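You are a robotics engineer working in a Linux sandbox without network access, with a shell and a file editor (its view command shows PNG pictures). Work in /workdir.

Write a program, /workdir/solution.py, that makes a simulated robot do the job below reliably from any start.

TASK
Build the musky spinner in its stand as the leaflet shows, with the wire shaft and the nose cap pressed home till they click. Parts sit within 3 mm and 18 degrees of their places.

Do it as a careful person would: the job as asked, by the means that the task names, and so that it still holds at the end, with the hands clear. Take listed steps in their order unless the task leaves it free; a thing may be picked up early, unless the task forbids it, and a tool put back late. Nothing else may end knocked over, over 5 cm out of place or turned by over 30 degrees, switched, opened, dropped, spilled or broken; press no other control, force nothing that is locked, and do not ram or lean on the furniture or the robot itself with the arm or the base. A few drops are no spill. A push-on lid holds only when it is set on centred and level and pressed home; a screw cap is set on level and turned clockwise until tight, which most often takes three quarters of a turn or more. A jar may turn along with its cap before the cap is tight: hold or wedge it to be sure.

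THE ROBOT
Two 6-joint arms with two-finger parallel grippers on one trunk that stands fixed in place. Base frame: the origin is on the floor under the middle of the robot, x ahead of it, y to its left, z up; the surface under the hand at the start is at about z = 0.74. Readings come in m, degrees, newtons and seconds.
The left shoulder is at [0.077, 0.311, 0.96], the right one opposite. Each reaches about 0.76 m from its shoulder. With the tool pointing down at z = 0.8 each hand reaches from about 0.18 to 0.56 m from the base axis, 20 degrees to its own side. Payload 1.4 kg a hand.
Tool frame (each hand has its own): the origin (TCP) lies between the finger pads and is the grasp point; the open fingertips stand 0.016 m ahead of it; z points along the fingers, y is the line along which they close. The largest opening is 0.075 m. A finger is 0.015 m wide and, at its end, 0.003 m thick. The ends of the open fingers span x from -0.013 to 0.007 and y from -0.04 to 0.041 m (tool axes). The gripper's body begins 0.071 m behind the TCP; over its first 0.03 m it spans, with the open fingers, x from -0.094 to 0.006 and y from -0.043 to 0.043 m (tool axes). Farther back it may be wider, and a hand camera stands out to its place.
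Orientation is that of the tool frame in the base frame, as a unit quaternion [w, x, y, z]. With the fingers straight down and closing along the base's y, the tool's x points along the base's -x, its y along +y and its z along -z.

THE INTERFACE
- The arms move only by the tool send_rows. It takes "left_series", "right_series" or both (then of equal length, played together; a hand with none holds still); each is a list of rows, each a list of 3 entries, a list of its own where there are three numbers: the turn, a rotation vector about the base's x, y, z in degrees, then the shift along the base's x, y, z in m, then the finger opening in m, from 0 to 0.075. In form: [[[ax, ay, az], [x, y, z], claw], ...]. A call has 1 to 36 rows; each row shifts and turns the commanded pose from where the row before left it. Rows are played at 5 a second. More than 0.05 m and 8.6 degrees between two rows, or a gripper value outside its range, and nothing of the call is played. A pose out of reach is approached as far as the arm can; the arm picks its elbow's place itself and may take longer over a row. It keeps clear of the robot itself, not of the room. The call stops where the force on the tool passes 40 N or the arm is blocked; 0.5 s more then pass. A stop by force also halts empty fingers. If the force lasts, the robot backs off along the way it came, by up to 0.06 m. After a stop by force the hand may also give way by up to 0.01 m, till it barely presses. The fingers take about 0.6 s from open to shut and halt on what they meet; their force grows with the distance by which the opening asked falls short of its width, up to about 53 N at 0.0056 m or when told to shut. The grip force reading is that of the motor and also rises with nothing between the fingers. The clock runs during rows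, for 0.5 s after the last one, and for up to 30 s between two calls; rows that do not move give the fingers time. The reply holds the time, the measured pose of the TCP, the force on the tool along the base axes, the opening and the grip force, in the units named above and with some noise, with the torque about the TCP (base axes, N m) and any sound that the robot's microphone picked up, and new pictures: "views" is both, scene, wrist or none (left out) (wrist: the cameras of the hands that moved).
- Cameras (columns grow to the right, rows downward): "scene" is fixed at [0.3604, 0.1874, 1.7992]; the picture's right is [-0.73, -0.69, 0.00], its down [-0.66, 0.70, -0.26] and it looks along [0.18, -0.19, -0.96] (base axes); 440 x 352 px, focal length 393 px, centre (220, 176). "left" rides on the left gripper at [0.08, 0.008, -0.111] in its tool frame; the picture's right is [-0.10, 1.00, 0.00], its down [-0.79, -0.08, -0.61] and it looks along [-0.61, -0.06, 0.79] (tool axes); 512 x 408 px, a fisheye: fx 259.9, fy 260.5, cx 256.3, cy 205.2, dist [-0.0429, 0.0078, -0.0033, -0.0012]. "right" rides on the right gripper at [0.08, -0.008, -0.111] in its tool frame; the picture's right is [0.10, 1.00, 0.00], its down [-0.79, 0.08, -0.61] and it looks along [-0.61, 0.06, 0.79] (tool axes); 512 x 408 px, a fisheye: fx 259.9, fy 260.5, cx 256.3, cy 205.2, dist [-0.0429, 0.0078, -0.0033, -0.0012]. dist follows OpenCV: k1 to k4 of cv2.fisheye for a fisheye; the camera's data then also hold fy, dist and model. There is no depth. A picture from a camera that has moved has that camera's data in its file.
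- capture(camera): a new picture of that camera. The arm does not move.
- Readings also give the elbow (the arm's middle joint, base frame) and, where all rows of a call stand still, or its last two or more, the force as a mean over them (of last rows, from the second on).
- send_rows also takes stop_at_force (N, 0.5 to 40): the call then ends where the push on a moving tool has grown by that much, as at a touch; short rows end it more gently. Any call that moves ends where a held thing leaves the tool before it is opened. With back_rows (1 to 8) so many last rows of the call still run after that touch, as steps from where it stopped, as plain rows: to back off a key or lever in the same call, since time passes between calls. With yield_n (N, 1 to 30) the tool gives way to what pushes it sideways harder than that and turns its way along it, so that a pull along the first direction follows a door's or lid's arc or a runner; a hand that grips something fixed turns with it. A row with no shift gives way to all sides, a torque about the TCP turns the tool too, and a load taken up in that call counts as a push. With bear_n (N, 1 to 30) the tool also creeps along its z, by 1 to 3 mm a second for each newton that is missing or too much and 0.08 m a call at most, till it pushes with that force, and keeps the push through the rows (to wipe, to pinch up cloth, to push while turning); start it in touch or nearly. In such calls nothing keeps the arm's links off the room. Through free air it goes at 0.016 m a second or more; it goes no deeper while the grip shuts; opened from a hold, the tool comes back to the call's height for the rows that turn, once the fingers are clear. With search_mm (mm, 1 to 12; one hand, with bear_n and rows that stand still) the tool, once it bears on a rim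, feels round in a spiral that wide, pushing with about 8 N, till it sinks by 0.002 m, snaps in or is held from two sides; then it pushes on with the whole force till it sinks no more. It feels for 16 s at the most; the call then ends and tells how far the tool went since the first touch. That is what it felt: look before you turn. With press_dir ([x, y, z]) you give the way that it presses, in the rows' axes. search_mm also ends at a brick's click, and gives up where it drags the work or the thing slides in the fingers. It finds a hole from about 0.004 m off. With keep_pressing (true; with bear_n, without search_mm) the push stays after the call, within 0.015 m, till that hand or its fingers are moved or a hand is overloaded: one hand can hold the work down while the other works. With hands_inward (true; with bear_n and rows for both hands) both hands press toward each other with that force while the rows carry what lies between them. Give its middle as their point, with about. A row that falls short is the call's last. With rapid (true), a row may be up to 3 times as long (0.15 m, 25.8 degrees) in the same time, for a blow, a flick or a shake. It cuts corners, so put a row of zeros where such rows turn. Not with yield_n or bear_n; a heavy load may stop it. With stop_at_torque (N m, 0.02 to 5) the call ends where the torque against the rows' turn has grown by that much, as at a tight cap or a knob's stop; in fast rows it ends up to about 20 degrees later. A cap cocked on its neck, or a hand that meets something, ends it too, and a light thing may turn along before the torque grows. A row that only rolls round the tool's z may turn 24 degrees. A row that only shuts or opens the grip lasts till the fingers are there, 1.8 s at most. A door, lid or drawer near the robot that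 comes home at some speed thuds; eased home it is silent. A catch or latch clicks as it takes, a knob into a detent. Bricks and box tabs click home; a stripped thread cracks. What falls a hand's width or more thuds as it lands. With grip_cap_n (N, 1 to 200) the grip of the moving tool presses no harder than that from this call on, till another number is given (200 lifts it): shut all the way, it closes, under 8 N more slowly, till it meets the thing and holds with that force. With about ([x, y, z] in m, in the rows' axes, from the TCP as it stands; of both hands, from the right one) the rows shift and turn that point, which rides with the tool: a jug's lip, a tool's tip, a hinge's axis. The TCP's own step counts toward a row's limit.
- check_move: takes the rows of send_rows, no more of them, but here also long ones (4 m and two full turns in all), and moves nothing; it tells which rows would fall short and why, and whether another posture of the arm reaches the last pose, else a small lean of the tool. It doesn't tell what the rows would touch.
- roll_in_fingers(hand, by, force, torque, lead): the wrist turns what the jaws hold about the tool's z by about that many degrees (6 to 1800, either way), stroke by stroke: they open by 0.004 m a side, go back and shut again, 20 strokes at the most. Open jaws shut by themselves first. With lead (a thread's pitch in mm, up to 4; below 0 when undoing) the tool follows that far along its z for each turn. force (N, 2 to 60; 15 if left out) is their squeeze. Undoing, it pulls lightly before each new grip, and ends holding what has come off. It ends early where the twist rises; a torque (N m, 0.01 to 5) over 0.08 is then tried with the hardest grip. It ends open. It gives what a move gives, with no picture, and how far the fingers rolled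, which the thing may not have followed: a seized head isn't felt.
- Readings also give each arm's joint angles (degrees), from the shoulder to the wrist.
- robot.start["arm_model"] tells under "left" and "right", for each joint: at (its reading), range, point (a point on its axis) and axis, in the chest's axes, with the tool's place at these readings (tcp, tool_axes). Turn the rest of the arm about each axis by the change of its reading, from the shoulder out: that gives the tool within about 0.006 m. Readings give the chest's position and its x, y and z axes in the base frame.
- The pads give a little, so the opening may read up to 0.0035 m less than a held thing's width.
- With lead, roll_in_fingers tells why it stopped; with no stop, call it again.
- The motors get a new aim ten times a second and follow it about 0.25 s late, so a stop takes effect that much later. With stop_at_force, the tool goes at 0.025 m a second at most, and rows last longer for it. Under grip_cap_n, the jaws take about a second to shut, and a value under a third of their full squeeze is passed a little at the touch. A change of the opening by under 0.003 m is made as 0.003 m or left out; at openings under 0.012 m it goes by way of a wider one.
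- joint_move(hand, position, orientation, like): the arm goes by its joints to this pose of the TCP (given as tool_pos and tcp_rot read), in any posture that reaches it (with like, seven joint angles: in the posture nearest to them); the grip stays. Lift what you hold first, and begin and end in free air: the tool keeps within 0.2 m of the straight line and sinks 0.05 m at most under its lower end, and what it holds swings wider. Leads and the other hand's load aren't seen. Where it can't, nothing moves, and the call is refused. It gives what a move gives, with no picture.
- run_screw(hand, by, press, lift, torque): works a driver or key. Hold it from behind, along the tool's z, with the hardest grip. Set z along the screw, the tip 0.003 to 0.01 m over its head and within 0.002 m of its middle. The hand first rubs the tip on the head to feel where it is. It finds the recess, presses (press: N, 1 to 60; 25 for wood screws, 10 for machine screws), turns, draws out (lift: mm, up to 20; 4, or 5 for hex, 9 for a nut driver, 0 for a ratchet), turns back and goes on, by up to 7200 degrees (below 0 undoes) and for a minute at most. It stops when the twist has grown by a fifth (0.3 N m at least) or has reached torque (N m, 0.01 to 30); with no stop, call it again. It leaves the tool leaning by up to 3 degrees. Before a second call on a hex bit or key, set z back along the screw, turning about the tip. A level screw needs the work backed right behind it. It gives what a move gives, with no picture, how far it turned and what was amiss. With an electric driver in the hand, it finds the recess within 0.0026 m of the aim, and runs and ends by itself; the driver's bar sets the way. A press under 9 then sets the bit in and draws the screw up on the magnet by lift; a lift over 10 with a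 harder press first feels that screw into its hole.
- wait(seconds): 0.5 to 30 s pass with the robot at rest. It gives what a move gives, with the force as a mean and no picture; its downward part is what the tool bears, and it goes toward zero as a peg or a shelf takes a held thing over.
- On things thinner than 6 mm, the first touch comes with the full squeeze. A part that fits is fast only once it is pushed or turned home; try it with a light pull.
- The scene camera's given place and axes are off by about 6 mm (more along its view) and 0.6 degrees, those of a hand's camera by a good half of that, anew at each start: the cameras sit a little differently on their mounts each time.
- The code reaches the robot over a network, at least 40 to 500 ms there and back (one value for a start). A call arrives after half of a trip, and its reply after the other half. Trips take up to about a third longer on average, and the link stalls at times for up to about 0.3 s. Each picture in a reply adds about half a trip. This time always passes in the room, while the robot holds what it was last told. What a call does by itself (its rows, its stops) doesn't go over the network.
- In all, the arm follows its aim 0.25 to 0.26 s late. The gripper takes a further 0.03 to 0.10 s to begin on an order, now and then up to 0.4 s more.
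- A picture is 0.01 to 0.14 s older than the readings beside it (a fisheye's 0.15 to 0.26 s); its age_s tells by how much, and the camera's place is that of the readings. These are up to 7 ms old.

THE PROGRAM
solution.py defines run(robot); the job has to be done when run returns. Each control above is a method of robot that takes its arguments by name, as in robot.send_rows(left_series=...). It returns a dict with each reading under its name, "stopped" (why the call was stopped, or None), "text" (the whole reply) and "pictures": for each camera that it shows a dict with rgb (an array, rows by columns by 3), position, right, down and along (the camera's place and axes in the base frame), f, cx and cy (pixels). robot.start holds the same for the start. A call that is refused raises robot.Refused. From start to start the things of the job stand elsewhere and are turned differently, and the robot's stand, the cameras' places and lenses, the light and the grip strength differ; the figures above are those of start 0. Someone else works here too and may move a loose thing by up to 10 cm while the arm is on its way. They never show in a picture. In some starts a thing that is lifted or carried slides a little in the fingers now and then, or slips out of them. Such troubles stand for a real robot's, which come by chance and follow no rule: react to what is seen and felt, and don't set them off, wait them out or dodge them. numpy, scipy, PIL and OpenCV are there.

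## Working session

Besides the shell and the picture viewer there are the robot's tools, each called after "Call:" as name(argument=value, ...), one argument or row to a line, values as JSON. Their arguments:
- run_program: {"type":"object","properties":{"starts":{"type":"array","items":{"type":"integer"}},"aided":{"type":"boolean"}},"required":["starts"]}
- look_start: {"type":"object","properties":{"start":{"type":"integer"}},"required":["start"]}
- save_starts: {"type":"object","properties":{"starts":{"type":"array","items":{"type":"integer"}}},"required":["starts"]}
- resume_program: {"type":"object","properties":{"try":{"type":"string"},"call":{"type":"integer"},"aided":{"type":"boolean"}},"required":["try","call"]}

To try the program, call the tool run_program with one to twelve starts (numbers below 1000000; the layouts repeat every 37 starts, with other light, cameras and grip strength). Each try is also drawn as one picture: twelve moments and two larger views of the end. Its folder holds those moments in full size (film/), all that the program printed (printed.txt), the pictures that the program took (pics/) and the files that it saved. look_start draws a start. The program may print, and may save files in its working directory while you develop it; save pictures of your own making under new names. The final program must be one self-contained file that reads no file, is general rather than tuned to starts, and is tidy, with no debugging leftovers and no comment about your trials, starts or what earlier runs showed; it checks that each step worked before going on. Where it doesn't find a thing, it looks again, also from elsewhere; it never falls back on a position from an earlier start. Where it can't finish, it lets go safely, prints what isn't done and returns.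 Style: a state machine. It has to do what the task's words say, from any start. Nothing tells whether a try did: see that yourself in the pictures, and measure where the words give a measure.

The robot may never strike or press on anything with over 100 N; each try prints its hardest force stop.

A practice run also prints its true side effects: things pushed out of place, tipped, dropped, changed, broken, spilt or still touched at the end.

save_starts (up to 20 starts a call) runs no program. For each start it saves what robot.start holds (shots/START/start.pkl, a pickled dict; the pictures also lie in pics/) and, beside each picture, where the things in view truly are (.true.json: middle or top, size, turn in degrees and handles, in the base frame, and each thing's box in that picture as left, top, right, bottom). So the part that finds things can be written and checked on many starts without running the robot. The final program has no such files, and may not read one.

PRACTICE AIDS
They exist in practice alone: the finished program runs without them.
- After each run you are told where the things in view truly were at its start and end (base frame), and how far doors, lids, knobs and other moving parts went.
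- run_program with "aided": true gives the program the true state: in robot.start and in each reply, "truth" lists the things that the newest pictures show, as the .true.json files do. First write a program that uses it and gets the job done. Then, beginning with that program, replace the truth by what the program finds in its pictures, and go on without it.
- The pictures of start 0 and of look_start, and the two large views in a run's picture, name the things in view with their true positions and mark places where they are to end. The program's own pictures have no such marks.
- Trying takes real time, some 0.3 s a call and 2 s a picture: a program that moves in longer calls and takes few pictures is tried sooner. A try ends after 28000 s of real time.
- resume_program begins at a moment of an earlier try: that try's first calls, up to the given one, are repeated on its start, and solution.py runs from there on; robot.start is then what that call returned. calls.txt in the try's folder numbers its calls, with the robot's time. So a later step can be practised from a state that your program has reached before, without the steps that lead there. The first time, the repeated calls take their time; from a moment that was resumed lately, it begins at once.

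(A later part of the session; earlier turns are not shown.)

```bash
cd /workdir && cat src/a_geom.py src/b_shapes.py
```

```text
"""Builds a musky spinner on its stand with two arms and their hand cameras."""
import copy
import functools
import heapq
import itertools
import math

import cv2
import numpy as np
from scipy.spatial import ConvexHull, cKDTree
from scipy.spatial.transform import Rotation

cv2.setNumThreads(1)
MM = 1e-3
DEG = math.pi / 180
UP = np.array([0.0, 0.0, 1.0])


# ---------------------------------------------------------------- geometry

def unit(v):
    v = np.asarray(v, float)
    return v / (np.linalg.norm(v, axis=-1, keepdims=True) + 1e-12)


def cross(a, b):
    a, b = np.asarray(a, float), np.asarray(b, float)
    return a[..., [1, 2, 0]] * b[..., [2, 0, 1]] - a[..., [2, 0, 1]] * b[..., [1, 2, 0]]


def rot(v):
    """Rotation matrix of a rotation vector."""
    return cv2.Rodrigues(np.array(v, float))[0]


def rotvec(R):
    """Rotation vector of a rotation matrix."""
    v = 0.5 * np.array([R[2, 1] - R[1, 2], R[0, 2] - R[2, 0], R[1, 0] - R[0, 1]])
    s, c = math.sqrt(v @ v), 0.5 * (R[0, 0] + R[1, 1] + R[2, 2] - 1)
    if c < -0.9:
        return Rotation.from_matrix(R).as_rotvec()
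    return v * (math.atan2(s, c) / s) if s > 1e-9 else v


def pose(p=(0, 0, 0), R=None):
    T = np.eye(4)
    T[:3, 3] = p
    if R is not None:
        T[:3, :3] = R
    return T


def inverse(T):
    return pose(-T[:3, :3].T @ T[:3, 3], T[:3, :3].T)


def apply(T, X):
    return np.asarray(X, float) @ T[:3, :3].T + T[:3, 3]


def shifted(T, d):
    return pose(T[:3, 3] + d, T[:3, :3])


def nudged(T, d):
    """T shifted by d[:3] and turned about its own origin by d[3:], both in world axes."""
    return pose(T[:3, 3] + d[:3], rot(d[3:]) @ T[:3, :3])


def difference(A, B):
    """The nudge that takes pose B to pose A."""
    return np.concatenate([A[:3, 3] - B[:3, 3], rotvec(A[:3, :3] @ B[:3, :3].T)])


def yawed(angle):
    return rot([0, 0, angle])


def yaw_of(v):
    return math.atan2(v[1], v[0])


def wrap(angle, period=2 * math.pi):
    return (angle + period / 2) % period - period / 2


def angle_between(a, b):
    return math.acos(np.clip(unit(a) @ unit(b), -1, 1))


def turn_onto(a, b):
    """The smallest rotation that takes direction a to direction b."""
    return rot(unit(cross(a, b)) * angle_between(a, b))


def tool_axes(heading, pitch, roll=0.0):
    """Fingers leaning from straight down toward the heading by the pitch; the camera is behind."""
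    return yawed(heading) @ rot([0, -pitch, 0]) @ np.diag([-1.0, 1.0, -1.0]) @ yawed(roll)


class Chain:
    """Kinematics of one arm."""
    REST = np.radians([0, 0, 90, 0, 90, 0])
    LOW = np.radians([-140, -60, 20, -84, 6, -114])
    HIGH = np.radians([165, 114, 171, 84, 174, 114])

    def __init__(self, side):
        y = 0.3 * side
        self.side = side
        self.points = np.array([[.06, y, .96], [.08, y, .96], [.08, y, 1.224],
                                [.325, y, 1.284], [.399, y, 1.3235], [.4343, y, 1.284]])
        self.axes = np.array([[0, 0, -side], [0, 1, 0], [0, 1, 0],
                              [0, 1, 0], [0, 0, side], [-side, 0, 0]], float)
        self.tool = pose([.5654, y, 1.24], [[0, 0, 1], [0, 1, 0], [-1, 0, 0]])

    def links(self, q):
        """The tool's pose, a point on each joint's axis, and the axes."""
        R, t = np.eye(3), np.zeros(3)
        points, axes = np.empty((6, 3)), np.empty((6, 3))
        for j in range(6):
            points[j], axes[j] = R @ self.points[j] + t, R @ self.axes[j]
            R = R @ rot(self.axes[j] * (q[j] - self.REST[j]))
            t = points[j] - R @ self.points[j]
        return pose(t, R) @ self.tool, points, axes

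    def forward(self, q):
        return self.links(q)[0]

    def jacobian(self, q):
        T, points, axes = self.links(q)
        return T, np.vstack([cross(axes, T[:3, 3] - points).T, axes.T])

    def bearing(self, p):
        """Heading from the shoulder to a point."""
        return yaw_of(np.asarray(p)[:2] - self.points[0, :2])

    def strain(self, q):
        """A cost that grows as the joints near the ends of their ranges."""
        return float((((2 * q - self.LOW - self.HIGH) / (self.HIGH - self.LOW)) ** 4).sum())

    def solve(self, T, q=None, slack=0.0):
        """Joint angles that put the tool at T, or None."""
        if q is None:
            q = np.array([-self.side * self.bearing(T[:3, 3]), .5, 1.6, .6, 1.57, 0])
        weight = np.array([1, 1, 1, .2, .2, .2])
        last = np.inf
        for step in range(40):
            now, J = self.jacobian(q)
            error, J = difference(T, now) * weight, J * weight[:, None]
            size = math.sqrt(error @ error)
            if size < 1e-5:
                return q
            if step > 8 and size > 0.97 * last:
                break
            last = size
            d = np.linalg.solve(J.T @ J + 1e-5 * np.eye(6), J.T @ error)
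            q = np.clip(q + d * min(1, 0.5 / np.abs(d).max()), self.LOW - slack, self.HIGH + slack)
        return None


# ---------------------------------------------------------------- shapes (sizes in mm)

class Piece:
    """A convex solid given by points on it, or a wire or an edge given by points along it.

    A piece without a colour only hides others. zone tells which points of its outline can be trusted."""

    def __init__(self, points, colour, kind='solid', zone=None):
        self.points = np.asarray(points, float) * MM
        self.colour, self.kind, self.zone = colour, kind, zone
        self.bulge = 0.25 * np.ptp(self.points, axis=0).min()

    def skin(self):
        """Points a few millimetres apart all over the piece."""
        if self.kind != 'solid':
            return self.points
        step = np.clip(np.ptp(self.points, axis=0).max() / 8, 3 * MM, 12 * MM)
        cloud = []
        for a, b, c in self.points[ConvexHull(self.points).simplices]:
            n = int(2 * max(np.linalg.norm(b - a), np.linalg.norm(c - a), np.linalg.norm(c - b)) / step) + 1
            cloud += [a + (b - a) * i / n + (c - a) * j / n for i in range(n + 1) for j in range(n + 1 - i)]
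        cloud = np.array(cloud)
        cloud = cloud[np.argsort(-np.linalg.norm(cloud - cloud.mean(0), axis=1))]
        return cloud[np.unique(np.floor(cloud / step), axis=0, return_index=True)[1]]

    def faces(self):
        return np.unique(ConvexHull(self.points).equations.round(5), axis=0)

    def placed(self, T):
        return Piece(apply(T, self.points) / MM, self.colour, self.kind)

    def distance(self, X):
        """A lower bound of the distances of points from this solid."""
        return (self.faces[:, :3] @ X.T + self.faces[:, 3:]).max(0)


def turned(profile, colour, at=(0, 0), sides=24):
    """A solid of revolution about z; the profile lists (radius, height)."""
    a = np.arange(sides) * 2 * math.pi / sides
    grow = 2 / (1 + math.cos(math.pi / sides))
    rings = [np.column_stack([at[0] + grow * r * np.cos(a), at[1] + grow * r * np.sin(a), np.full(sides, z)])
             for r, z in profile]
    return Piece(np.vstack(rings), colour)


def box(x, y, z, colour):
    return Piece(list(itertools.product(x, y, z)), colour)


def near_tips(X):
    return X[:, 2] > -0.028


FINGER = [[(7, .2, 13.7), (-4.5, 0, 13.7), (7, 2.7, 13.7), (-4.4, 2.7, 13.7)],
          [(7.1, .3, -9.4), (-24.9, .6, -9.4), (6.4, 7.1, -9.4), (-24.7, 7.1, -9.4)],
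          [(7.1, 2, -40), (-52.6, 2.8, -40), (7.5, 17.2, -40), (-52, 17.2, -40)],
          [(7.5, 1, -68), (-80, 1, -68), (7.5, 30, -68), (-80, 30, -68), (7.5, 28, -54), (-60, 28, -54)]]
FINGER_PIECES = [Piece(a + b, None) for a, b in zip(FINGER, FINGER[1:])]
PALM = box((-94, 8), (-46, 46), (-102, -63), None)
HAND_PIECES = [PALM, box((-78, -10), (-34, 34), (-145, -102), None), box((-10, 80), (-13, 13), (-126, -110), None)]
PAD = np.array([2.0, 0.0, 8.2]) * MM


def gripper(opening):
    """The fingers and the palm in the tool's frame."""
    pieces = [PALM]
    for side, (k, piece) in itertools.product((1, -1), enumerate(FINGER_PIECES)):
        points = (piece.points + [0, opening / 2, 0]) * [1, side, 1] / MM
        pieces.append(Piece(points, 'black' if k < 2 else None, zone=near_tips))
    return pieces


def bead(colour):
    return [turned([(r, 6 + side * z) for r, z in ((3.8, 6), (5.6, 4), (6.5, 2), (6.8, 0)) for side in (1, -1)],
                   colour)]


def twin_spoon(length, width, colour):
    """A hub with its foot at the origin and two blades that hang from it in the xz plane."""
    pieces = [turned([(5.4, 0), (6, .6), (6, 15.4), (5.4, 16)], 'steel')]
    a, flare = np.arange(32)[:, None] * math.pi / 16, 34.2 * DEG
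    for side in (1, -1):
        along = np.array([side * math.sin(flare), 0, -math.cos(flare)])
        normal = np.array([side * math.cos(flare), 0, math.sin(flare)])
        rim = np.cos(a) * along * length / 2 + np.sin(a) * [0, width / 2, 0]
        middle = np.array([side * 8.1, 0, 2.2]) + along * length / 2
        pieces.append(Piece(np.vstack([middle + rim, middle + .7 * rim + .8 * normal,
                                       middle + .7 * rim - .8 * normal]), colour))
    return pieces


class Design:
    """What is known of a part before it is seen. Its origin is at its foot, z along its bore.

    pinch: the height at which it is gripped, and its width there. rests: its tilts at rest, in degrees."""

    def __init__(self, name, pieces, height, pinch, seat=None, rests=(0, 90), bladed=False):
        self.name, self.pieces, self.bladed = name, pieces, bladed
        self.height, self.pinch_height, self.width = height * MM, pinch[0] * MM, pinch[1] * MM
        self.seat = None if seat is None else np.array(seat) * MM
        self.rests, self.colour = rests, pieces[bladed].colour


WIRE_LENGTH = 200.5 * MM
STAND = Design('stand', [turned([(11.8, 16), (11.8, 61.3), (11.1, 62)], 'brass'),
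                         turned([(54.4, 0), (54.4, 15), (53.4, 16)], 'black', sides=48)], 62, (50, 24), rests=(0,))
SHAFT = Design('wire shaft', [turned([(7.6, 0), (7.6, 10.5), (6.6, 11.5)], 'red'),
                              turned([(4, -18.5), (4, 0)], 'steel'),
                              Piece([(0, 0, z) for z in np.linspace(14, WIRE_LENGTH / MM, 48)], 'steel', 'wire')],
               11.5, (9.5, 16), (90, 125, 24.5), rests=(88,))
SKIRT = Design('skirt', [turned([(14.5, 0), (16.6, 3), (15.4, 15), (12, 27), (7.6, 38)], 'orange'),
                         turned([(7, 38), (7, 47.3), (6.3, 48)], 'black')],
               48, (45.5, 14), rests=(0, 100))
BULLET = Design('bullet weight', [turned([(4.3, 0), (6.3, 3), (7.5, 7), (7.8, 11), (7.5, 15), (6.5, 19), (4.9, 22)],
                                         'purple')], 22, (11, 16), (-90, 130, 14))
BODY = Design('brass body', [turned([(4.1, 0), (5.6, 4), (6.7, 9), (7, 18), (6.6, 22), (4.9, 26)], 'brass')],
              26, (15, 14), (-70, 200, 14))
FIRST_RED = Design('first red bead', bead('red'), 12, (6.5, 14), (-100, -130, 14))
SECOND_RED = Design('second red bead', bead('red'), 12, (6.5, 14), (-30, -200, 14))
GREEN = Design('green bead', bead('green'), 12, (6.5, 14), (-100, -200, 14))
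WHITE = Design('white bead', bead('white'), 12, (6.5, 14), (-30, -130, 14))
LARGE_SPOON = Design('large twin spoon', twin_spoon(46.3, 32.4, 'brass'), 16, (12, 12), rests=(0, 110), bladed=True)
SMALL_SPOON = Design('small twin spoon', twin_spoon(34.1, 24.6, 'silver'), 16, (12, 12), rests=(104, 0), bladed=True)
NOSE = Design('nose cap', [turned([(6, 0), (6.7, .7), (6.9, 13.3), (4.2, 18.2)], 'black'),
                           turned([(3, 18.2), (4.5, 22), (2, 26)], None, sides=8)], 26, (8.5, 14), (-10, 140, 14))
LEAFLET = [SHAFT, SKIRT, BULLET, FIRST_RED, BODY, GREEN, LARGE_SPOON, WHITE, SECOND_RED, SMALL_SPOON, NOSE]

# The kit's board gives the frame of the work: its top's middle is the origin, x leads away from the robot.
BOARD = np.array([170, 280]) * MM
TABLE = -9 * MM
RIM = np.array([(-169.5, -279), (168, -279), (168, 279.5), (-169.5, 279.5)])
PEGS = ([turned([(4.3, 0), (4.3, 14)], 'wood', d.seat[:2] / MM) for d in LEAFLET[2:] if d.seat is not None]
        + [turned([(4.3, 0), (4.3, 37.7)], 'wood', (100, -100)), turned([(4.3, 0), (4.3, 45)], 'wood', (90, -210)),
           turned([(7.4, 0), (7.4, 7.5)], 'wood', (95, 223)), box((73, 107), (108, 142), (0, 24.5), 'wood')])
LABEL = np.array([(-166, -81, 0), (-150, -81, 0), (-150, 81, 0), (-166, 81, 0)]) * MM
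FIELD = np.array([(-185, -292, -9), (225, -292, -9), (225, 292, -9), (-185, 292, -9)]) * MM
# Room left for what stands beside and behind the board.
KEEP_OUT = [box((-200, 200), (297, 700), (-20, 75), None), box((-200, 200), (325, 700), (-20, 130), None),
            box((-160, 160), (-700, -298), (-20, 56), None), box((240, 600), (-400, 400), (-20, 300), None)]


def ground(X):
    """The height of the board or the table under points."""
    return np.where((np.abs(np.asarray(X)[..., :2]) < BOARD).all(-1), 0.0, TABLE)


def board_edges(eye):
    """The top edges of the board that show against the table from there."""
    pieces = []
    for a, b in zip(RIM, np.roll(RIM, -1, 0)):
        if (eye[:2] / MM - a) @ [(b - a)[1], -(b - a)[0]] < 0:
            line = a + (b - a) * np.linspace(0.02, 0.98, 20)[:, None]
            pieces.append(Piece(np.column_stack([line, np.zeros(20)]), 'board', 'edge'))
    return pieces
```

```bash
cd /workdir && cat src/c_vision.py
```

```text
# ---------------------------------------------------------------- fitting shapes to pictures

class Frame:
    """A pose that a fit may change. spread: how far, as shifts and turns in the given axes."""

    def __init__(self, T, spread=(0,) * 6, axes=None):
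        self.T = np.array(T, float)
        self.loosen(spread, axes)

    def loosen(self, spread, axes=None):
        self.prior = self.T.copy()
        basis = np.kron(np.eye(2), np.eye(3) if axes is None else axes) * np.asarray(spread, float)
        self.basis = basis[:, np.asarray(spread) > 0]
        self.x = np.zeros(self.basis.shape[1])
        self.information = np.eye(len(self.x))
        return self

    def step(self, dx):
        self.x = self.x + dx
        self.T = nudged(self.prior, self.basis @ self.x)

    @property
    def p(self):
        return self.T[:3, 3]


class Body(Frame):
    """A rigid thing made of convex pieces."""

    def __init__(self, pieces, T, spread=(0,) * 6, axes=None, weight=1.0):
        super().__init__(T, spread, axes)
        self.pieces, self.weight = pieces, weight


class View(Frame):
    """A fisheye picture and the pose of its camera."""

    def __init__(self, picture, T, spread=(0,) * 6):
        super().__init__(T, spread)
        self.focal = np.array([picture['f'], picture.get('fy', picture['f'])], float)
        self.centre = np.array([picture['cx'], picture['cy']], float)
        self.lens = picture['dist']
        rgb = np.asarray(picture['rgb'], np.float32)
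        rgb = rgb * (100 / np.percentile(rgb[::4, ::4].mean(2), 75))
        self.image = cv2.GaussianBlur(rgb, (0, 0), 0.6)
        self.height, self.width = rgb.shape[:2]
        step = np.linalg.norm(self.image[40:-40:3, 92:-90:3] - self.image[40:-40:3, 90:-92:3], axis=2)
        self.grain = max(1.0, float(np.median(step)))
        self.own = []
        self.tensor = None

    def bend(self, angle):
        a, k = np.minimum(angle, 1.3) ** 2, self.lens
        return 1 + a * (k[0] + a * (k[1] + a * (k[2] + a * k[3])))

    def pixels(self, Y):
        """Pixels of points given in the camera's frame."""
        r = np.hypot(Y[..., 0], Y[..., 1]) + 1e-12
        angle = np.arctan2(r, Y[..., 2])
        return Y[..., :2] * (angle * self.bend(angle) / r)[..., None] * self.focal + self.centre

    def project(self, X):
        return self.pixels((np.asarray(X, float) - self.p) @ self.T[:3, :3])

    def trace(self, corners):
        """The whole pixels along a closed figure with these corners."""
        X = np.vstack([np.linspace(a, b, 25) for a, b in zip(corners, np.roll(corners, -1, 0))])
        return np.round(self.project(X)).astype(np.int32)

    def directions(self, uv):
        """Directions of pixels in the camera's frame."""
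        x = (np.asarray(uv, float) - self.centre) / self.focal
        r = np.hypot(x[..., 0], x[..., 1]) + 1e-12
        angle = r
        for _ in range(6):
            angle = r / self.bend(angle)
        return np.concatenate([x * (np.sin(angle) / r)[..., None], np.cos(angle)[..., None]], -1)

    def rays(self, uv):
        return self.directions(uv) @ self.T[:3, :3].T

    def inside(self, uv, margin=3):
        d = uv - self.centre
        return ((uv[..., 0] > margin) & (uv[..., 0] < self.width - 1 - margin)
                & (uv[..., 1] > margin) & (uv[..., 1] < self.height - 1 - margin)
                & (np.hypot(d[..., 0], d[..., 1]) < 0.96 * self.focal[0] - margin))

    def sample(self, uv, image=None):
        image = self.image if image is None else image
        grid = np.asarray(uv, np.float32)
        flat = grid.reshape(-1, grid.shape[-2], 2)
        out = cv2.remap(image, flat, None, cv2.INTER_LINEAR, borderMode=cv2.BORDER_REPLICATE)
        return out.reshape(grid.shape[:-1] + image.shape[2:])

    def own_outlines(self):
        found = [Outline(self, body, piece, 8.0) for body in self.own for piece in body.pieces]
        return [o for o in found if len(o.X)]

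    def edge_support(self, uv, normal):
        """From 0 to 1: how clearly the picture has an edge with that normal at these pixels."""
        if self.tensor is None:
            gx, gy = (cv2.Sobel(self.image, cv2.CV_32F, i, 1 - i, scale=0.25) for i in (1, 0))
            self.tensor = np.dstack([(gx * gx).sum(2), (gx * gy).sum(2), (gy * gy).sum(2)])
        J = self.sample(uv, self.tensor)
        nx, ny = normal[..., 0], normal[..., 1]
        across = J[..., 0] * nx * nx + 2 * J[..., 1] * nx * ny + J[..., 2] * ny * ny
        strength = np.sqrt(np.maximum(0, across - 2 * (J[..., 0] + J[..., 2] - across)))
        return strength / (strength + 5 * self.grain)


class Outline:
    """Points along the silhouette of one piece in one view."""

    def __init__(self, view, body, piece, spacing):
        self.body, self.piece = body, piece
        M = inverse(view.T) @ body.T
        Y = apply(M, piece.points)
        middle = Y.mean(0)
        self.X = np.zeros((0, 3))
        if Y[:, 2].max() < 0.01:
            return
        if piece.kind == 'solid':
            along = unit(middle)
            first = unit(cross(along, [0.3, 1.0, 0.1]))
            flat = Y @ np.array([first, cross(along, first)]).T / np.maximum(Y @ along, 1e-3)[:, None]
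            order = cv2.convexHull(flat.astype(np.float32), returnPoints=False)[:, 0]
            order = np.append(order, order[0])
        else:
            order = np.arange(len(Y))
        corners, rays = piece.points[order], unit(Y[order])
        length = np.append(0, np.cumsum(np.linalg.norm(np.diff(rays, axis=0), axis=1))) * view.focal[0]
        count = int(np.clip(length[-1] / spacing, 6, 120))
        s = (np.arange(2 * count + 1) / (2 * count)) * length[-1]
        X = np.column_stack([np.interp(s, length, corners[:, i]) for i in range(3)])
        Y = apply(M, X)
        uv = view.pixels(Y)
        tangent = unit(uv[2::2] - uv[:-2:2])
        self.polygon, self.X, self.uv = uv.astype(np.float32), X[1::2], uv[1::2]
        self.low, self.high = uv.min(0), uv.max(0)
        self.depth, self.distance = np.linalg.norm(Y[1::2], axis=1), np.linalg.norm(middle)
        self.normal = np.column_stack([tangent[:, 1], -tangent[:, 0]])
        self.usable = view.inside(self.uv) & (piece.kind == 'solid' or Y[1::2, 2] > 0.01)
        if piece.zone is not None:
            self.usable &= piece.zone(self.X)

    def covers(self, uv):
        """Which pixels lie in this silhouette."""
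        near = np.flatnonzero(((uv > self.low) & (uv < self.high)).all(1))
        out = np.zeros(len(uv), bool)
        out[near] = [cv2.pointPolygonTest(self.polygon, p, False) > 0 for p in uv[near].tolist()]
        return out


def outlines(view, bodies, spacing=2.5):
    """The silhouettes of the bodies, with the hidden stretches marked as not usable."""
    found = [Outline(view, body, piece, spacing) for body in bodies + view.own for piece in body.pieces]
    found = [o for o in found if len(o.X) and view.inside(o.uv, -30).any()]
    solids = [o for o in found if o.piece.kind == 'solid']
    low, high = np.array([o.low for o in solids]) - 4, np.array([o.high for o in solids]) + 4
    for o in found:
        o.usable &= o.body.weight > 0 and o.piece.colour is not None
        if not solids or not o.usable.any():
            continue
        gap = (3.5 if o.piece.kind == 'wire' else 1.8) * o.normal
        for k in np.flatnonzero(((low < o.high) & (high > o.low)).all(1)):
            other = solids[k]
            if other is o:
                continue
            if other.piece.colour == o.piece.colour and other.body is o.body:
                o.usable &= ~other.covers(o.uv + gap)
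            else:
                behind = o.depth > other.distance - other.piece.bulge
                if behind.any():
                    o.usable &= ~(behind & (other.covers(o.uv + gap) | other.covers(o.uv - gap)))
    return [o for o in found if o.usable.any()]


def ridge_profile(profile):
    """How much each sample differs from both its neighbours 3 pixels away (samples every half pixel)."""
    before, after = profile[:, 6:-6] - profile[:, :-12], profile[:, 6:-6] - profile[:, 12:]
    return np.maximum(0, np.linalg.norm(before + after, axis=2) - np.linalg.norm(before - after, axis=2)) / 2


def find_edges(view, o, reach):
    """For each usable point of an outline: the offset of the nearest clear edge, and its strength."""
    uv, normal = o.uv[o.usable], o.normal[o.usable]
    pad = 3.0 if o.piece.kind == 'wire' else 0.75
    s = np.arange(-reach - 0.5 - pad, reach + 0.51 + pad, 0.5)
    points = uv[:, None] + normal[:, None] * s[:, None]
    along = 0.7 * normal[:, None, ::-1] * [1, -1]
    profile = (view.sample(points + along) + view.sample(points - along)) / 2
    if o.piece.kind == 'wire':
        strength, s = ridge_profile(profile), s[6:-6]
    else:
        strength, s = np.linalg.norm(profile[:, 3:] - profile[:, :-3], axis=2), s[:-3] + 0.75
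    a, b, c = strength[:, :-2], strength[:, 1:-1], strength[:, 2:]
    score = ((b >= a) & (b > c)) * b / (b + 6 * view.grain) * np.exp(-0.5 * (s[1:-1] / (0.8 * reach)) ** 2)
    rows, best = np.arange(len(uv)), score.argmax(1)
    a, b, c = a[rows, best], b[rows, best], c[rows, best]
    offset = s[1:-1][best] + 0.25 * (a - c) / np.minimum(a - 2 * b + c, -1e-6)
    clear = (score[rows, best] > 0) * np.clip(b / view.grain / 2.5 - 0.6, 0, 1)
    return np.clip(offset, -reach - 1, reach + 1), clear


def fit(views, bodies, reaches=(5, 3, 2, 1.5)):
    """Moves the loose views and bodies till the silhouettes lie on the pictures' edges.

    Sets body.seen: for each view, the numbers of outline points that are in sight and that match."""
    frames = [f for f in views + bodies + [b for v in views for b in v.own] if len(f.x)]
    ends = np.cumsum([0] + [len(f.x) for f in frames])
    slot = {id(f): slice(a, b) for f, a, b in zip(frames, ends, ends[1:])}
    for reach in reaches:
        planes = []
        for view in views:
            for o in outlines(view, bodies):
                offset, clear = find_edges(view, o, reach)
                normal = o.normal[o.usable]
                uv = o.uv[o.usable] + normal * offset[:, None]
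                plane = unit(cross(view.directions(uv), view.directions(uv + normal[:, ::-1] * [1, -1])))
                planes.append((view, o.body, o.X[o.usable], plane, clear))
        scale = max(0.45, 0.3 * reach)
        for _ in range(3):
            H = np.eye(ends[-1])
            g = np.concatenate([f.x for f in frames] + [[]])
            for body in bodies + [b for v in views for b in v.own]:
                body.seen = np.zeros((len(views), 2))
            for view, body, X, plane, clear in planes:
                W = apply(body.T, X)
                arm = W - view.p
                slope = plane @ view.T[:3, :3].T * (view.focal[0] / np.linalg.norm(arm, axis=1))[:, None]
                miss = (slope * arm).sum(1)
                body.seen[views.index(view)] += len(X), (clear * (np.abs(miss) < 1)).sum()
                weight = body.weight * clear / (1 + (miss / scale) ** 2) ** 2 / (2 * scale) ** 2
                J = np.zeros((len(X), ends[-1]))
                if len(body.x):
                    J[:, slot[id(body)]] = np.hstack([slope, cross(W - body.p, slope)]) @ body.basis
                if len(view.x):
                    J[:, slot[id(view)]] = -np.hstack([slope, cross(arm, slope)]) @ view.basis
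                H += J.T @ (J * weight[:, None])
                g += J.T @ (weight * miss)
            if not frames:
                return
            dx = -np.linalg.solve(H, g)
            for f in frames:
                f.step(dx[slot[id(f)]])
    covariance = np.linalg.inv(H)
    for f in frames:
        f.information = np.linalg.inv(covariance[slot[id(f)], slot[id(f)]])


def match(body, view=slice(None)):
    """The share of a fitted body's visible outline that lies on edges."""
    total, good = body.seen[view].reshape(-1, 2).sum(0)
    return good / max(total, 12)


def best_shift(view, bodies, reach, others=()):
    """The picture shift, up to the reach in pixels, that best lays the bodies' outlines on edges."""
    found = [o for o in outlines(view, list(bodies) + list(others), 3.5) if o.body in bodies
             and o.piece.kind != 'wire']
    if not found:
        return np.zeros(2), 0.0
    uv = np.vstack([o.uv[o.usable] for o in found])
    normal = np.vstack([o.normal[o.usable] for o in found])
    steps = np.arange(-round(reach), round(reach) + 1)
    shifts = np.array(list(itertools.product(steps, steps)), float)
    score = view.edge_support(uv + shifts[:, None], normal).mean(1)
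    best = np.argmax(score * (1 - 0.15 * (shifts ** 2).sum(1) / reach ** 2))
    return shifts[best], float(score[best])


def slide(view, frame, bodies, point, reach, others=()):
    """Coarse fit: moves the frame, a body or the view, so that the bodies round the point meet the picture."""
    shift, score = best_shift(view, bodies, reach, others)
    ray = view.rays(view.project(point) + shift)
    across = np.eye(3) - np.outer(ray, ray)
    J = across @ np.hstack([np.eye(3), cross(np.eye(3), point - frame.p).T]) @ frame.basis
    wanted = across @ (point - view.p)
    frame.step(np.linalg.lstsq(J, wanted if frame is view else -wanted, rcond=1e-3)[0])
    return score


def sweep(views, body, offsets, others=()):
    """For each offset of the body: how well its outlines lie on the edges of the views."""
    total, count = np.zeros(len(offsets)), np.full(len(offsets), 15.0)
    for view in views:
        found = [o for o in outlines(view, [body] + list(others), 4.0) if o.body is body]
        if found:
            X = apply(body.T, np.vstack([o.X[o.usable] for o in found]))
            uv = view.project(X + np.asarray(offsets)[:, None])
            seen = view.inside(uv)
            total += (view.edge_support(uv, np.vstack([o.normal[o.usable] for o in found])) * seen).sum(1)
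            count += seen.sum(1)
    return total / count


def grid(reach, step):
    """Level offsets out to the reach."""
    s = np.arange(-round(reach / step), round(reach / step) + 1) * step
    return np.array([(x, y, 0.0) for x in s for y in s if math.hypot(x, y) <= reach + 1e-9])
```

```bash
cd /workdir && cat src/d_hand.py
```

```text
# ---------------------------------------------------------------- one arm

class Trouble(Exception):
    """A step did not work out; the state machine decides what to try next."""


class Hand:
    """An arm with its gripper and camera. Poses are true ones, in the frame of the board."""
    # Errors between readings and truth: joint zeros, place of the shoulder, tool, sag, gear play.
    USUAL = np.concatenate([np.zeros(10), [-0.7 * DEG], np.zeros(7), np.radians([.04, .05, .25, -.11, -.03, -.035])])
    SPREAD = np.concatenate([np.radians([4, 1, 1, 3, 3, 3]), [.04, .04, .003], np.radians([.5, .5, .01]),
                             [.0007] * 3, np.radians([.15] * 3), np.radians([.02, .03, .15, .03, .02, .02])])
    PLAY = 0.125 * DEG
    FRICTION = np.radians([.17, .32, .32, .32, .26, .26])
    LEAST_STEP = np.radians([.025, .025, .025, .04, .05, .1])
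    STIFFNESS = np.array([80.0, 80.0, 80.0, 40.0, 10.0, 10.0])

    def __init__(self, robot, name):
        self.robot, self.name = robot, name
        self.side = 1 if name == 'left' else -1
        self.chain = Chain(self.side)
        self.origin = np.zeros(3)
        self.errors, self.drift = self.USUAL.copy(), pose()
        self.q, self.play = None, np.zeros(6)
        self.load, self.friction = np.zeros(6), self.FRICTION
        self.read(robot.start)
        self.aim, self.claw = self.q.copy(), 0.075
        self.mount = inverse(self.chain.forward(self.q)) @ self.camera_as_read(robot.start['pictures'][name])
        self.held, self.clicked = None, False

    @staticmethod
    def camera_as_read(picture):
        U, _, V = np.linalg.svd(np.array([picture['right'], picture['down'], picture['along']], float).T)
        return pose(picture['position'], U @ V)

    def read(self, reply):
        """Takes the joint angles from a reply, sharpened by the finer readings of the tool's pose."""
        w, x, y, z = reply[self.name + '_tcp_rot']
        tool = pose(reply[self.name + '_tool_pos'], Rotation.from_quat([x, y, z, w]).as_matrix())
        q = np.radians(np.delete(reply[self.name + '_joint angles'], 2))
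        T, J = self.chain.jacobian(q)
        weight = np.repeat([5.0, 0.7], 3)
        q = q + np.linalg.lstsq(np.vstack([J * weight[:, None], np.eye(6)]),
                                np.append(difference(tool, T) * weight, np.zeros(6)), rcond=None)[0]
        self.pass_through(q)
        self.opening = reply[self.name + '_opening']
        self.force = np.array(reply[self.name + '_wrist_force'])

    def pass_through(self, q):
        if self.q is not None:
            self.play = np.clip(self.play + (q - self.q) / self.PLAY, -1, 1)
        self.q = q

    # -- from readings to truth and back

    def bent(self, q, play, errors):
        """The true joint angles at these readings."""
        T, points, axes = self.chain.links(q)
        masses = np.array([1.5, 1.0, 0.45, 0.4, 0.6])
        centres = np.vstack([(points[1:5] + points[2:]) / 2, apply(T, [-0.04, 0, -0.09])])
        outward = cross(axes[1], UP)
        torque = [9.81 * masses[j - 1:] @ ((centres[j - 1:] - points[j]) @ outward) for j in (1, 2, 3)]
        true = q + errors[:6]
        true[1:4] += errors[18:21] * torque
        true[[0, 4, 5]] += errors[21:] * play[[0, 4, 5]]
        return true

    def base(self, errors):
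        shoulder = self.chain.points[0]
        return self.drift @ nudged(pose(shoulder - self.origin), errors[6:12]) @ pose(-shoulder)

    def tool_at(self, q, play=None, errors=None):
        errors = self.errors if errors is None else errors
        true = self.bent(q, self.play if play is None else play, errors)
        return self.base(errors) @ self.chain.forward(true) @ nudged(pose(), errors[12:18])

    @property
    def T(self):
        return self.tool_at(self.q)

    @property
    def shoulder(self):
        return apply(self.base(self.errors), self.chain.points[0])

    def bearing(self, point):
        return yaw_of(point - self.shoulder)

    def solve(self, T, near=None, slack=0.0):
        """The readings at which the tool is truly at T, or None."""
        goal = inverse(self.base(self.errors)) @ T @ inverse(nudged(pose(), self.errors[12:18]))
        true = self.chain.solve(goal, None if near is None else near + self.errors[:6], slack)
        if true is None:
            return None
        q = true - self.errors[:6]
        q = q + true - self.bent(q, self.play, self.errors)
        room = 3 * DEG + slack
        return q if ((q > Chain.LOW - room) & (q < Chain.HIGH + room)).all() else None

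    def calibrate(self, misses, rounds=3):
        """Fits the errors so that misses(errors), in standard deviations, become small."""
        for _ in range(rounds):
            r = misses(self.errors)
            J = np.array([misses(self.errors + 1e-3 * d) - r for d in np.diag(self.SPREAD)]).T / 1e-3
            x, dx = (self.errors - self.USUAL) / self.SPREAD, np.zeros(len(self.SPREAD))
            for k in range(5):
                w = 1 / (1 + ((r + J @ dx) / 2.5) ** 2) if k else np.ones(len(r))
                dx = -np.linalg.solve(J.T @ (J * w[:, None]) + np.eye(len(x)), J.T @ (w * r) + x)
            self.errors = self.errors + dx * self.SPREAD

    # -- moving

    def give(self, force, point=None):
        """How far the joints' aims have to lead for the tool to exert this force at a point."""
        T, J = self.chain.jacobian(self.q + self.errors[:6])
        lever = np.zeros(3) if point is None else point - self.T[:3, 3]
        return J.T @ np.append(force, cross(lever, force)) / self.STIFFNESS

    def play_rows(self, aims, hold=0, picture=False, **options):
        """Leads the joints' aims through these angles, a row each, and reads where the arm has got to."""
        poses = [self.chain.forward(q) for q in [self.aim] + list(aims)]
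        places = np.round([T[:3, 3] - poses[0][:3, 3] for T in poses], 4)
        rows = [[np.degrees(difference(b, a)[3:]).tolist(), step.tolist(), float(self.claw)]
                for a, b, step in zip(poses, poses[1:], np.diff(places, axis=0))]
        rows += [[[0, 0, 0], [0, 0, 0], float(self.claw)]] * max(hold, 3 * picture)
        for aim in aims[:-2]:
            self.pass_through(aim - self.load - np.clip(aim - self.load - self.q, -self.friction, self.friction))
        for first in range(0, len(rows), 36):
            views = 'wrist' if picture and first + 36 >= len(rows) else 'none'
            reply = self.robot.send_rows(**{self.name + '_series': rows[first:first + 36]}, views=views, **options)
            self.clicked |= 'click' in reply['text']
            if reply['stopped']:
                self.read(reply)
                self.aim, self.load = self.q, np.zeros(6)
                raise Trouble(reply['stopped'])
        self.read(reply)
        self.aim = aims[-1] if len(aims) else self.aim
        return reply

    def drive(self, path, **options):
        """Makes the joints follow a path in spite of their friction, their load and the play of their gears."""
        gears = np.zeros(6)
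        gears[[0, 4, 5]] = self.errors[21:]
        start, way, anchor, aims = self.q, np.zeros(6), self.q, []
        for q in path:
            moving = np.abs(q - anchor) > self.LEAST_STEP
            way, anchor = np.where(moving, np.sign(q - anchor), way), np.where(moving, q, anchor)
            aims.append(anchor + np.abs(way) * gears * (self.play - way) + self.load + way * self.friction)
        reply = self.play_rows([(self.aim + aims[0]) / 2] + aims, **options)
        lag = self.aim - self.load - self.q
        surprise = lag - np.where(way, way * self.friction, np.clip(lag, -self.friction, self.friction))
        far = np.abs(self.q - start).max() > 3 * DEG
        self.load = self.load + (0.9 if far else 0.6) * surprise
        if not far:
            self.friction = np.clip(self.friction + 0.12 * way * np.clip(surprise, -0.15 * DEG, 0.15 * DEG),
                                    0.5 * self.FRICTION, 1.6 * self.FRICTION)
        return reply

    def follow(self, corners, speed=0.03, **options):
        """Goes through joint angles on straight lines of the joints, easing in and out of each."""
        path, last = [], self.q
        for q in corners:
            mid = self.chain.forward((last + q) / 2)
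            span = np.abs(difference(self.chain.forward(q), mid)) + np.abs(difference(mid, self.chain.forward(last)))
            n = math.ceil(max(np.linalg.norm(span[:3]) / speed, np.linalg.norm(span[3:]) / (5 * DEG),
                              np.abs(q - last).max() / (6 * DEG), 0.5) + 1)
            s = np.arange(1, n + 1) / n
            path += [last + (q - last) * t for t in s - 0.25 * np.sin(2 * math.pi * s) / (2 * math.pi)]
            last = q
        return self.drive(path, **options)

    def line(self, T, step):
        """Joint angles along the straight way of the tool to T."""
        start = self.T
        d = difference(T, start)
        n = math.ceil(max(np.linalg.norm(d[:3]) / step, np.linalg.norm(d[3:]) / (3 * DEG), 1e-3))
        path = [self.q]
        for k in range(1, n + 1):
            path.append(self.solve(nudged(start, d * k / n), path[-1], slack=3 * DEG))
            if path[-1] is None:
                raise Trouble(f'the {self.name} arm cannot reach')
        return path[1:]

    def glide(self, T, step=0.006, **options):
        return self.drive(self.line(T, step), **options)

    def settle(self, T, point=PAD, within=0.5 * MM, tries=6):
        """Small moves till a point of the tool is where the pose T puts it; its height counts less."""
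        for attempt in range(tries + 1):
            miss = np.linalg.norm((apply(self.T, point) - apply(T, point)) * [1, 1, 0.45])
            if miss < within and np.linalg.norm(difference(self.T, T)[3:]) < 0.6 * DEG:
                return True
            if attempt < tries:
                self.glide(T, 0.003)
        return False

    def grip(self, opening, force=200, **options):
        self.claw = float(np.clip(opening, 0, 0.075))
        return self.play_rows([], hold=3, grip_cap_n=force, **options)

    # -- seeing

    def view(self, reply=None):
        """The hand camera's picture from a reply, or a new one, at the pose that the readings give."""
        if reply is None or self.name not in reply['pictures']:
            reply = self.robot.capture(camera=self.name)
        view = View(reply['pictures'][self.name], self.T @ self.mount)
        view.hand, view.q, view.play, view.tool = self, self.q, self.play, self.T
        view.own = [Body(gripper(self.opening), self.T, weight=0)]
        return view

    def find_mount(self):
        """Places the camera on the gripper by the outlines of the open fingers."""
        view = View(self.robot.capture(camera=self.name)['pictures'][self.name], self.mount, [.0025] * 3 + [.004] * 3)
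        fingers = Body(gripper(self.opening), pose())
        slide(view, view, [fingers], np.zeros(3), 14)
        fit([view], [fingers], (6, 4, 3, 2, 1.5))
        if match(fingers) > 0.8:
            self.mount = view.T
        return match(fingers) > 0.8

    # -- room

    def bones(self, q):
        """The joints of the arm from the shoulder to the gripper, and the tool's pose."""
        T, points, _ = self.chain.links(q + self.errors[:6])
        base = self.base(self.errors)
        return apply(base, points[1:]), base @ T

    def camera_box(self):
        return apply(self.mount, [0, 0, -0.01])

    def hull(self, opening):
        """Points on the gripper and its camera, in the tool's frame."""
        finger = np.vstack([p.skin for p in FINGER_PIECES]) + [0, opening / 2, 0]
        ball = self.camera_box() + 0.018 * unit([d for d in itertools.product((-1, 0, 1), repeat=3) if any(d)])
        return np.vstack([finger, finger * [1, -1, 1], ball] + [p.skin for p in HAND_PIECES])

    def cloud(self, q=None, opening=None):
        """Points on the whole arm, for the other one to keep clear of."""
        joints, T = self.bones(self.q if q is None else q)
        spine = np.vstack([np.linspace(a, b, 7) for a, b in zip(joints, joints[1:])])
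        flesh = spine[:, None] + 0.045 * np.vstack([np.eye(3), -np.eye(3)])
        return np.vstack([flesh.reshape(-1, 3), apply(T, self.hull(self.opening if opening is None else opening))])


class Room:
    """Distances between one arm and a cloud of points, the ground and what stands round the board."""

    def __init__(self, hand, points, opening, cargo=None, floor=-1.0):
        self.hand, self.points, self.opening, self.cargo, self.floor = hand, points, opening, cargo, floor
        self.hull = hand.hull(opening)

    def of_tool(self, T, ease=0.0):
        """ease: so much is added to the distances of the fingertips, which are placed more exactly."""
        local = apply(inverse(T), self.points)
        local = local[(np.abs(local - [0, 0, -0.06]) < [0.14, 0.11, 0.125]).all(1)]
        gaps = [0.05]
        if len(local):
            folded = np.column_stack([local[:, 0], np.abs(local[:, 1]) - self.opening / 2, local[:, 2]])
            gaps += [piece.distance(folded).min() + ease * share for piece, share in zip(FINGER_PIECES, (1, 1, 0.5))]
            gaps += [piece.distance(local).min() for piece in HAND_PIECES]
            gaps.append(np.linalg.norm(local - self.hand.camera_box(), axis=1).min() - 0.018)
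        X = apply(T, self.hull) + UP * ease * (self.hull[:, 2:] > -0.012)
        if self.cargo is not None:
            load = apply(T, self.cargo)
            near = self.points[((self.points > load.min(0) - 0.03) & (self.points < load.max(0) + 0.03)).all(1)]
            if len(near):
                gaps.append(cKDTree(load).query(near)[0].min() - 2 * MM)
            X = np.vstack([X, load])
        gaps.append((X[:, 2] - np.maximum(ground(X), self.floor)).min())
        return min(gaps + [zone.distance(X).min() for zone in KEEP_OUT])

    def of_arm(self, q, ease=0.0):
        joints, T = self.hand.bones(q)
        gap = min(self.of_tool(T, ease), joints[:, 2].min() - 0.05)
        high = self.points[self.points[:, 2] > joints[:, 2].min() - 0.09]
        if len(high):
            for a, b in zip(joints, joints[1:]):
                t = np.clip((high - a) @ (b - a) / ((b - a) @ (b - a)), 0, 1)
                gap = min(gap, np.linalg.norm(high - a - t[:, None] * (b - a), axis=1).min() - 0.045)
        return gap

    def passable(self, a, b, margins):
        """Whether the straight line of the joints from a to b keeps clear; margins hold at its ends."""
        length = np.abs(b - a) @ [.55, .55, .45, .27, .2, .14]
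        s = 0.0
        while s < length:
            needed = min(0.022, margins[0] + 0.1 * s, margins[1] + 0.1 * (length - s))
            gap = self.of_arm(a + (b - a) * s / length)
            if gap < needed:
                return False
            s += max(gap, 0.012)
        return True

    def route(self, goal):
        """Corners of a clear way of the joints to the goal, or None."""
        hand = self.hand
        nodes = [hand.q, goal]
        for q, (up, back) in itertools.product(nodes[:2], ((.04, 0), (.1, 0), (0, .06), (.06, .1), (.16, .12))):
            T = hand.tool_at(q)
            nodes.append(hand.solve(shifted(T, up * UP - back * unit((T[:3, 3] - hand.shoulder) * [1, 1, 0])), q))
        for swing, posture in itertools.product((-15, 10, 35), ((-5, 105, 45), (15, 70, 20))):
            nodes.append(np.radians([swing, *posture, 90, 0]))
        nodes = [q for q in nodes if q is not None]
        margins = [min(0.022, self.of_arm(q) - 2 * MM) for q in nodes]
        reach = np.array([.55, .55, .45, .27, .2, .14])
        queue, done = [(0.0, 0.0, [0])], set()
        while queue:
            _, cost, way = heapq.heappop(queue)
            here = way[-1]
            if here in done or (len(way) > 1 and not self.passable(
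                    nodes[way[-2]], nodes[here], (margins[way[-2]], margins[here]))):
                continue
            if here == 1:
                return [nodes[k] for k in way[1:]]
            done.add(here)
            for k in range(1, len(nodes)):
                if k not in done and (k == 1 or margins[k] > 0.012):
                    further = cost + np.linalg.norm((nodes[k] - nodes[here]) * reach) + 0.03
                    heapq.heappush(queue, (further + np.linalg.norm((goal - nodes[k]) * reach), further, way + [k]))
        return None
```

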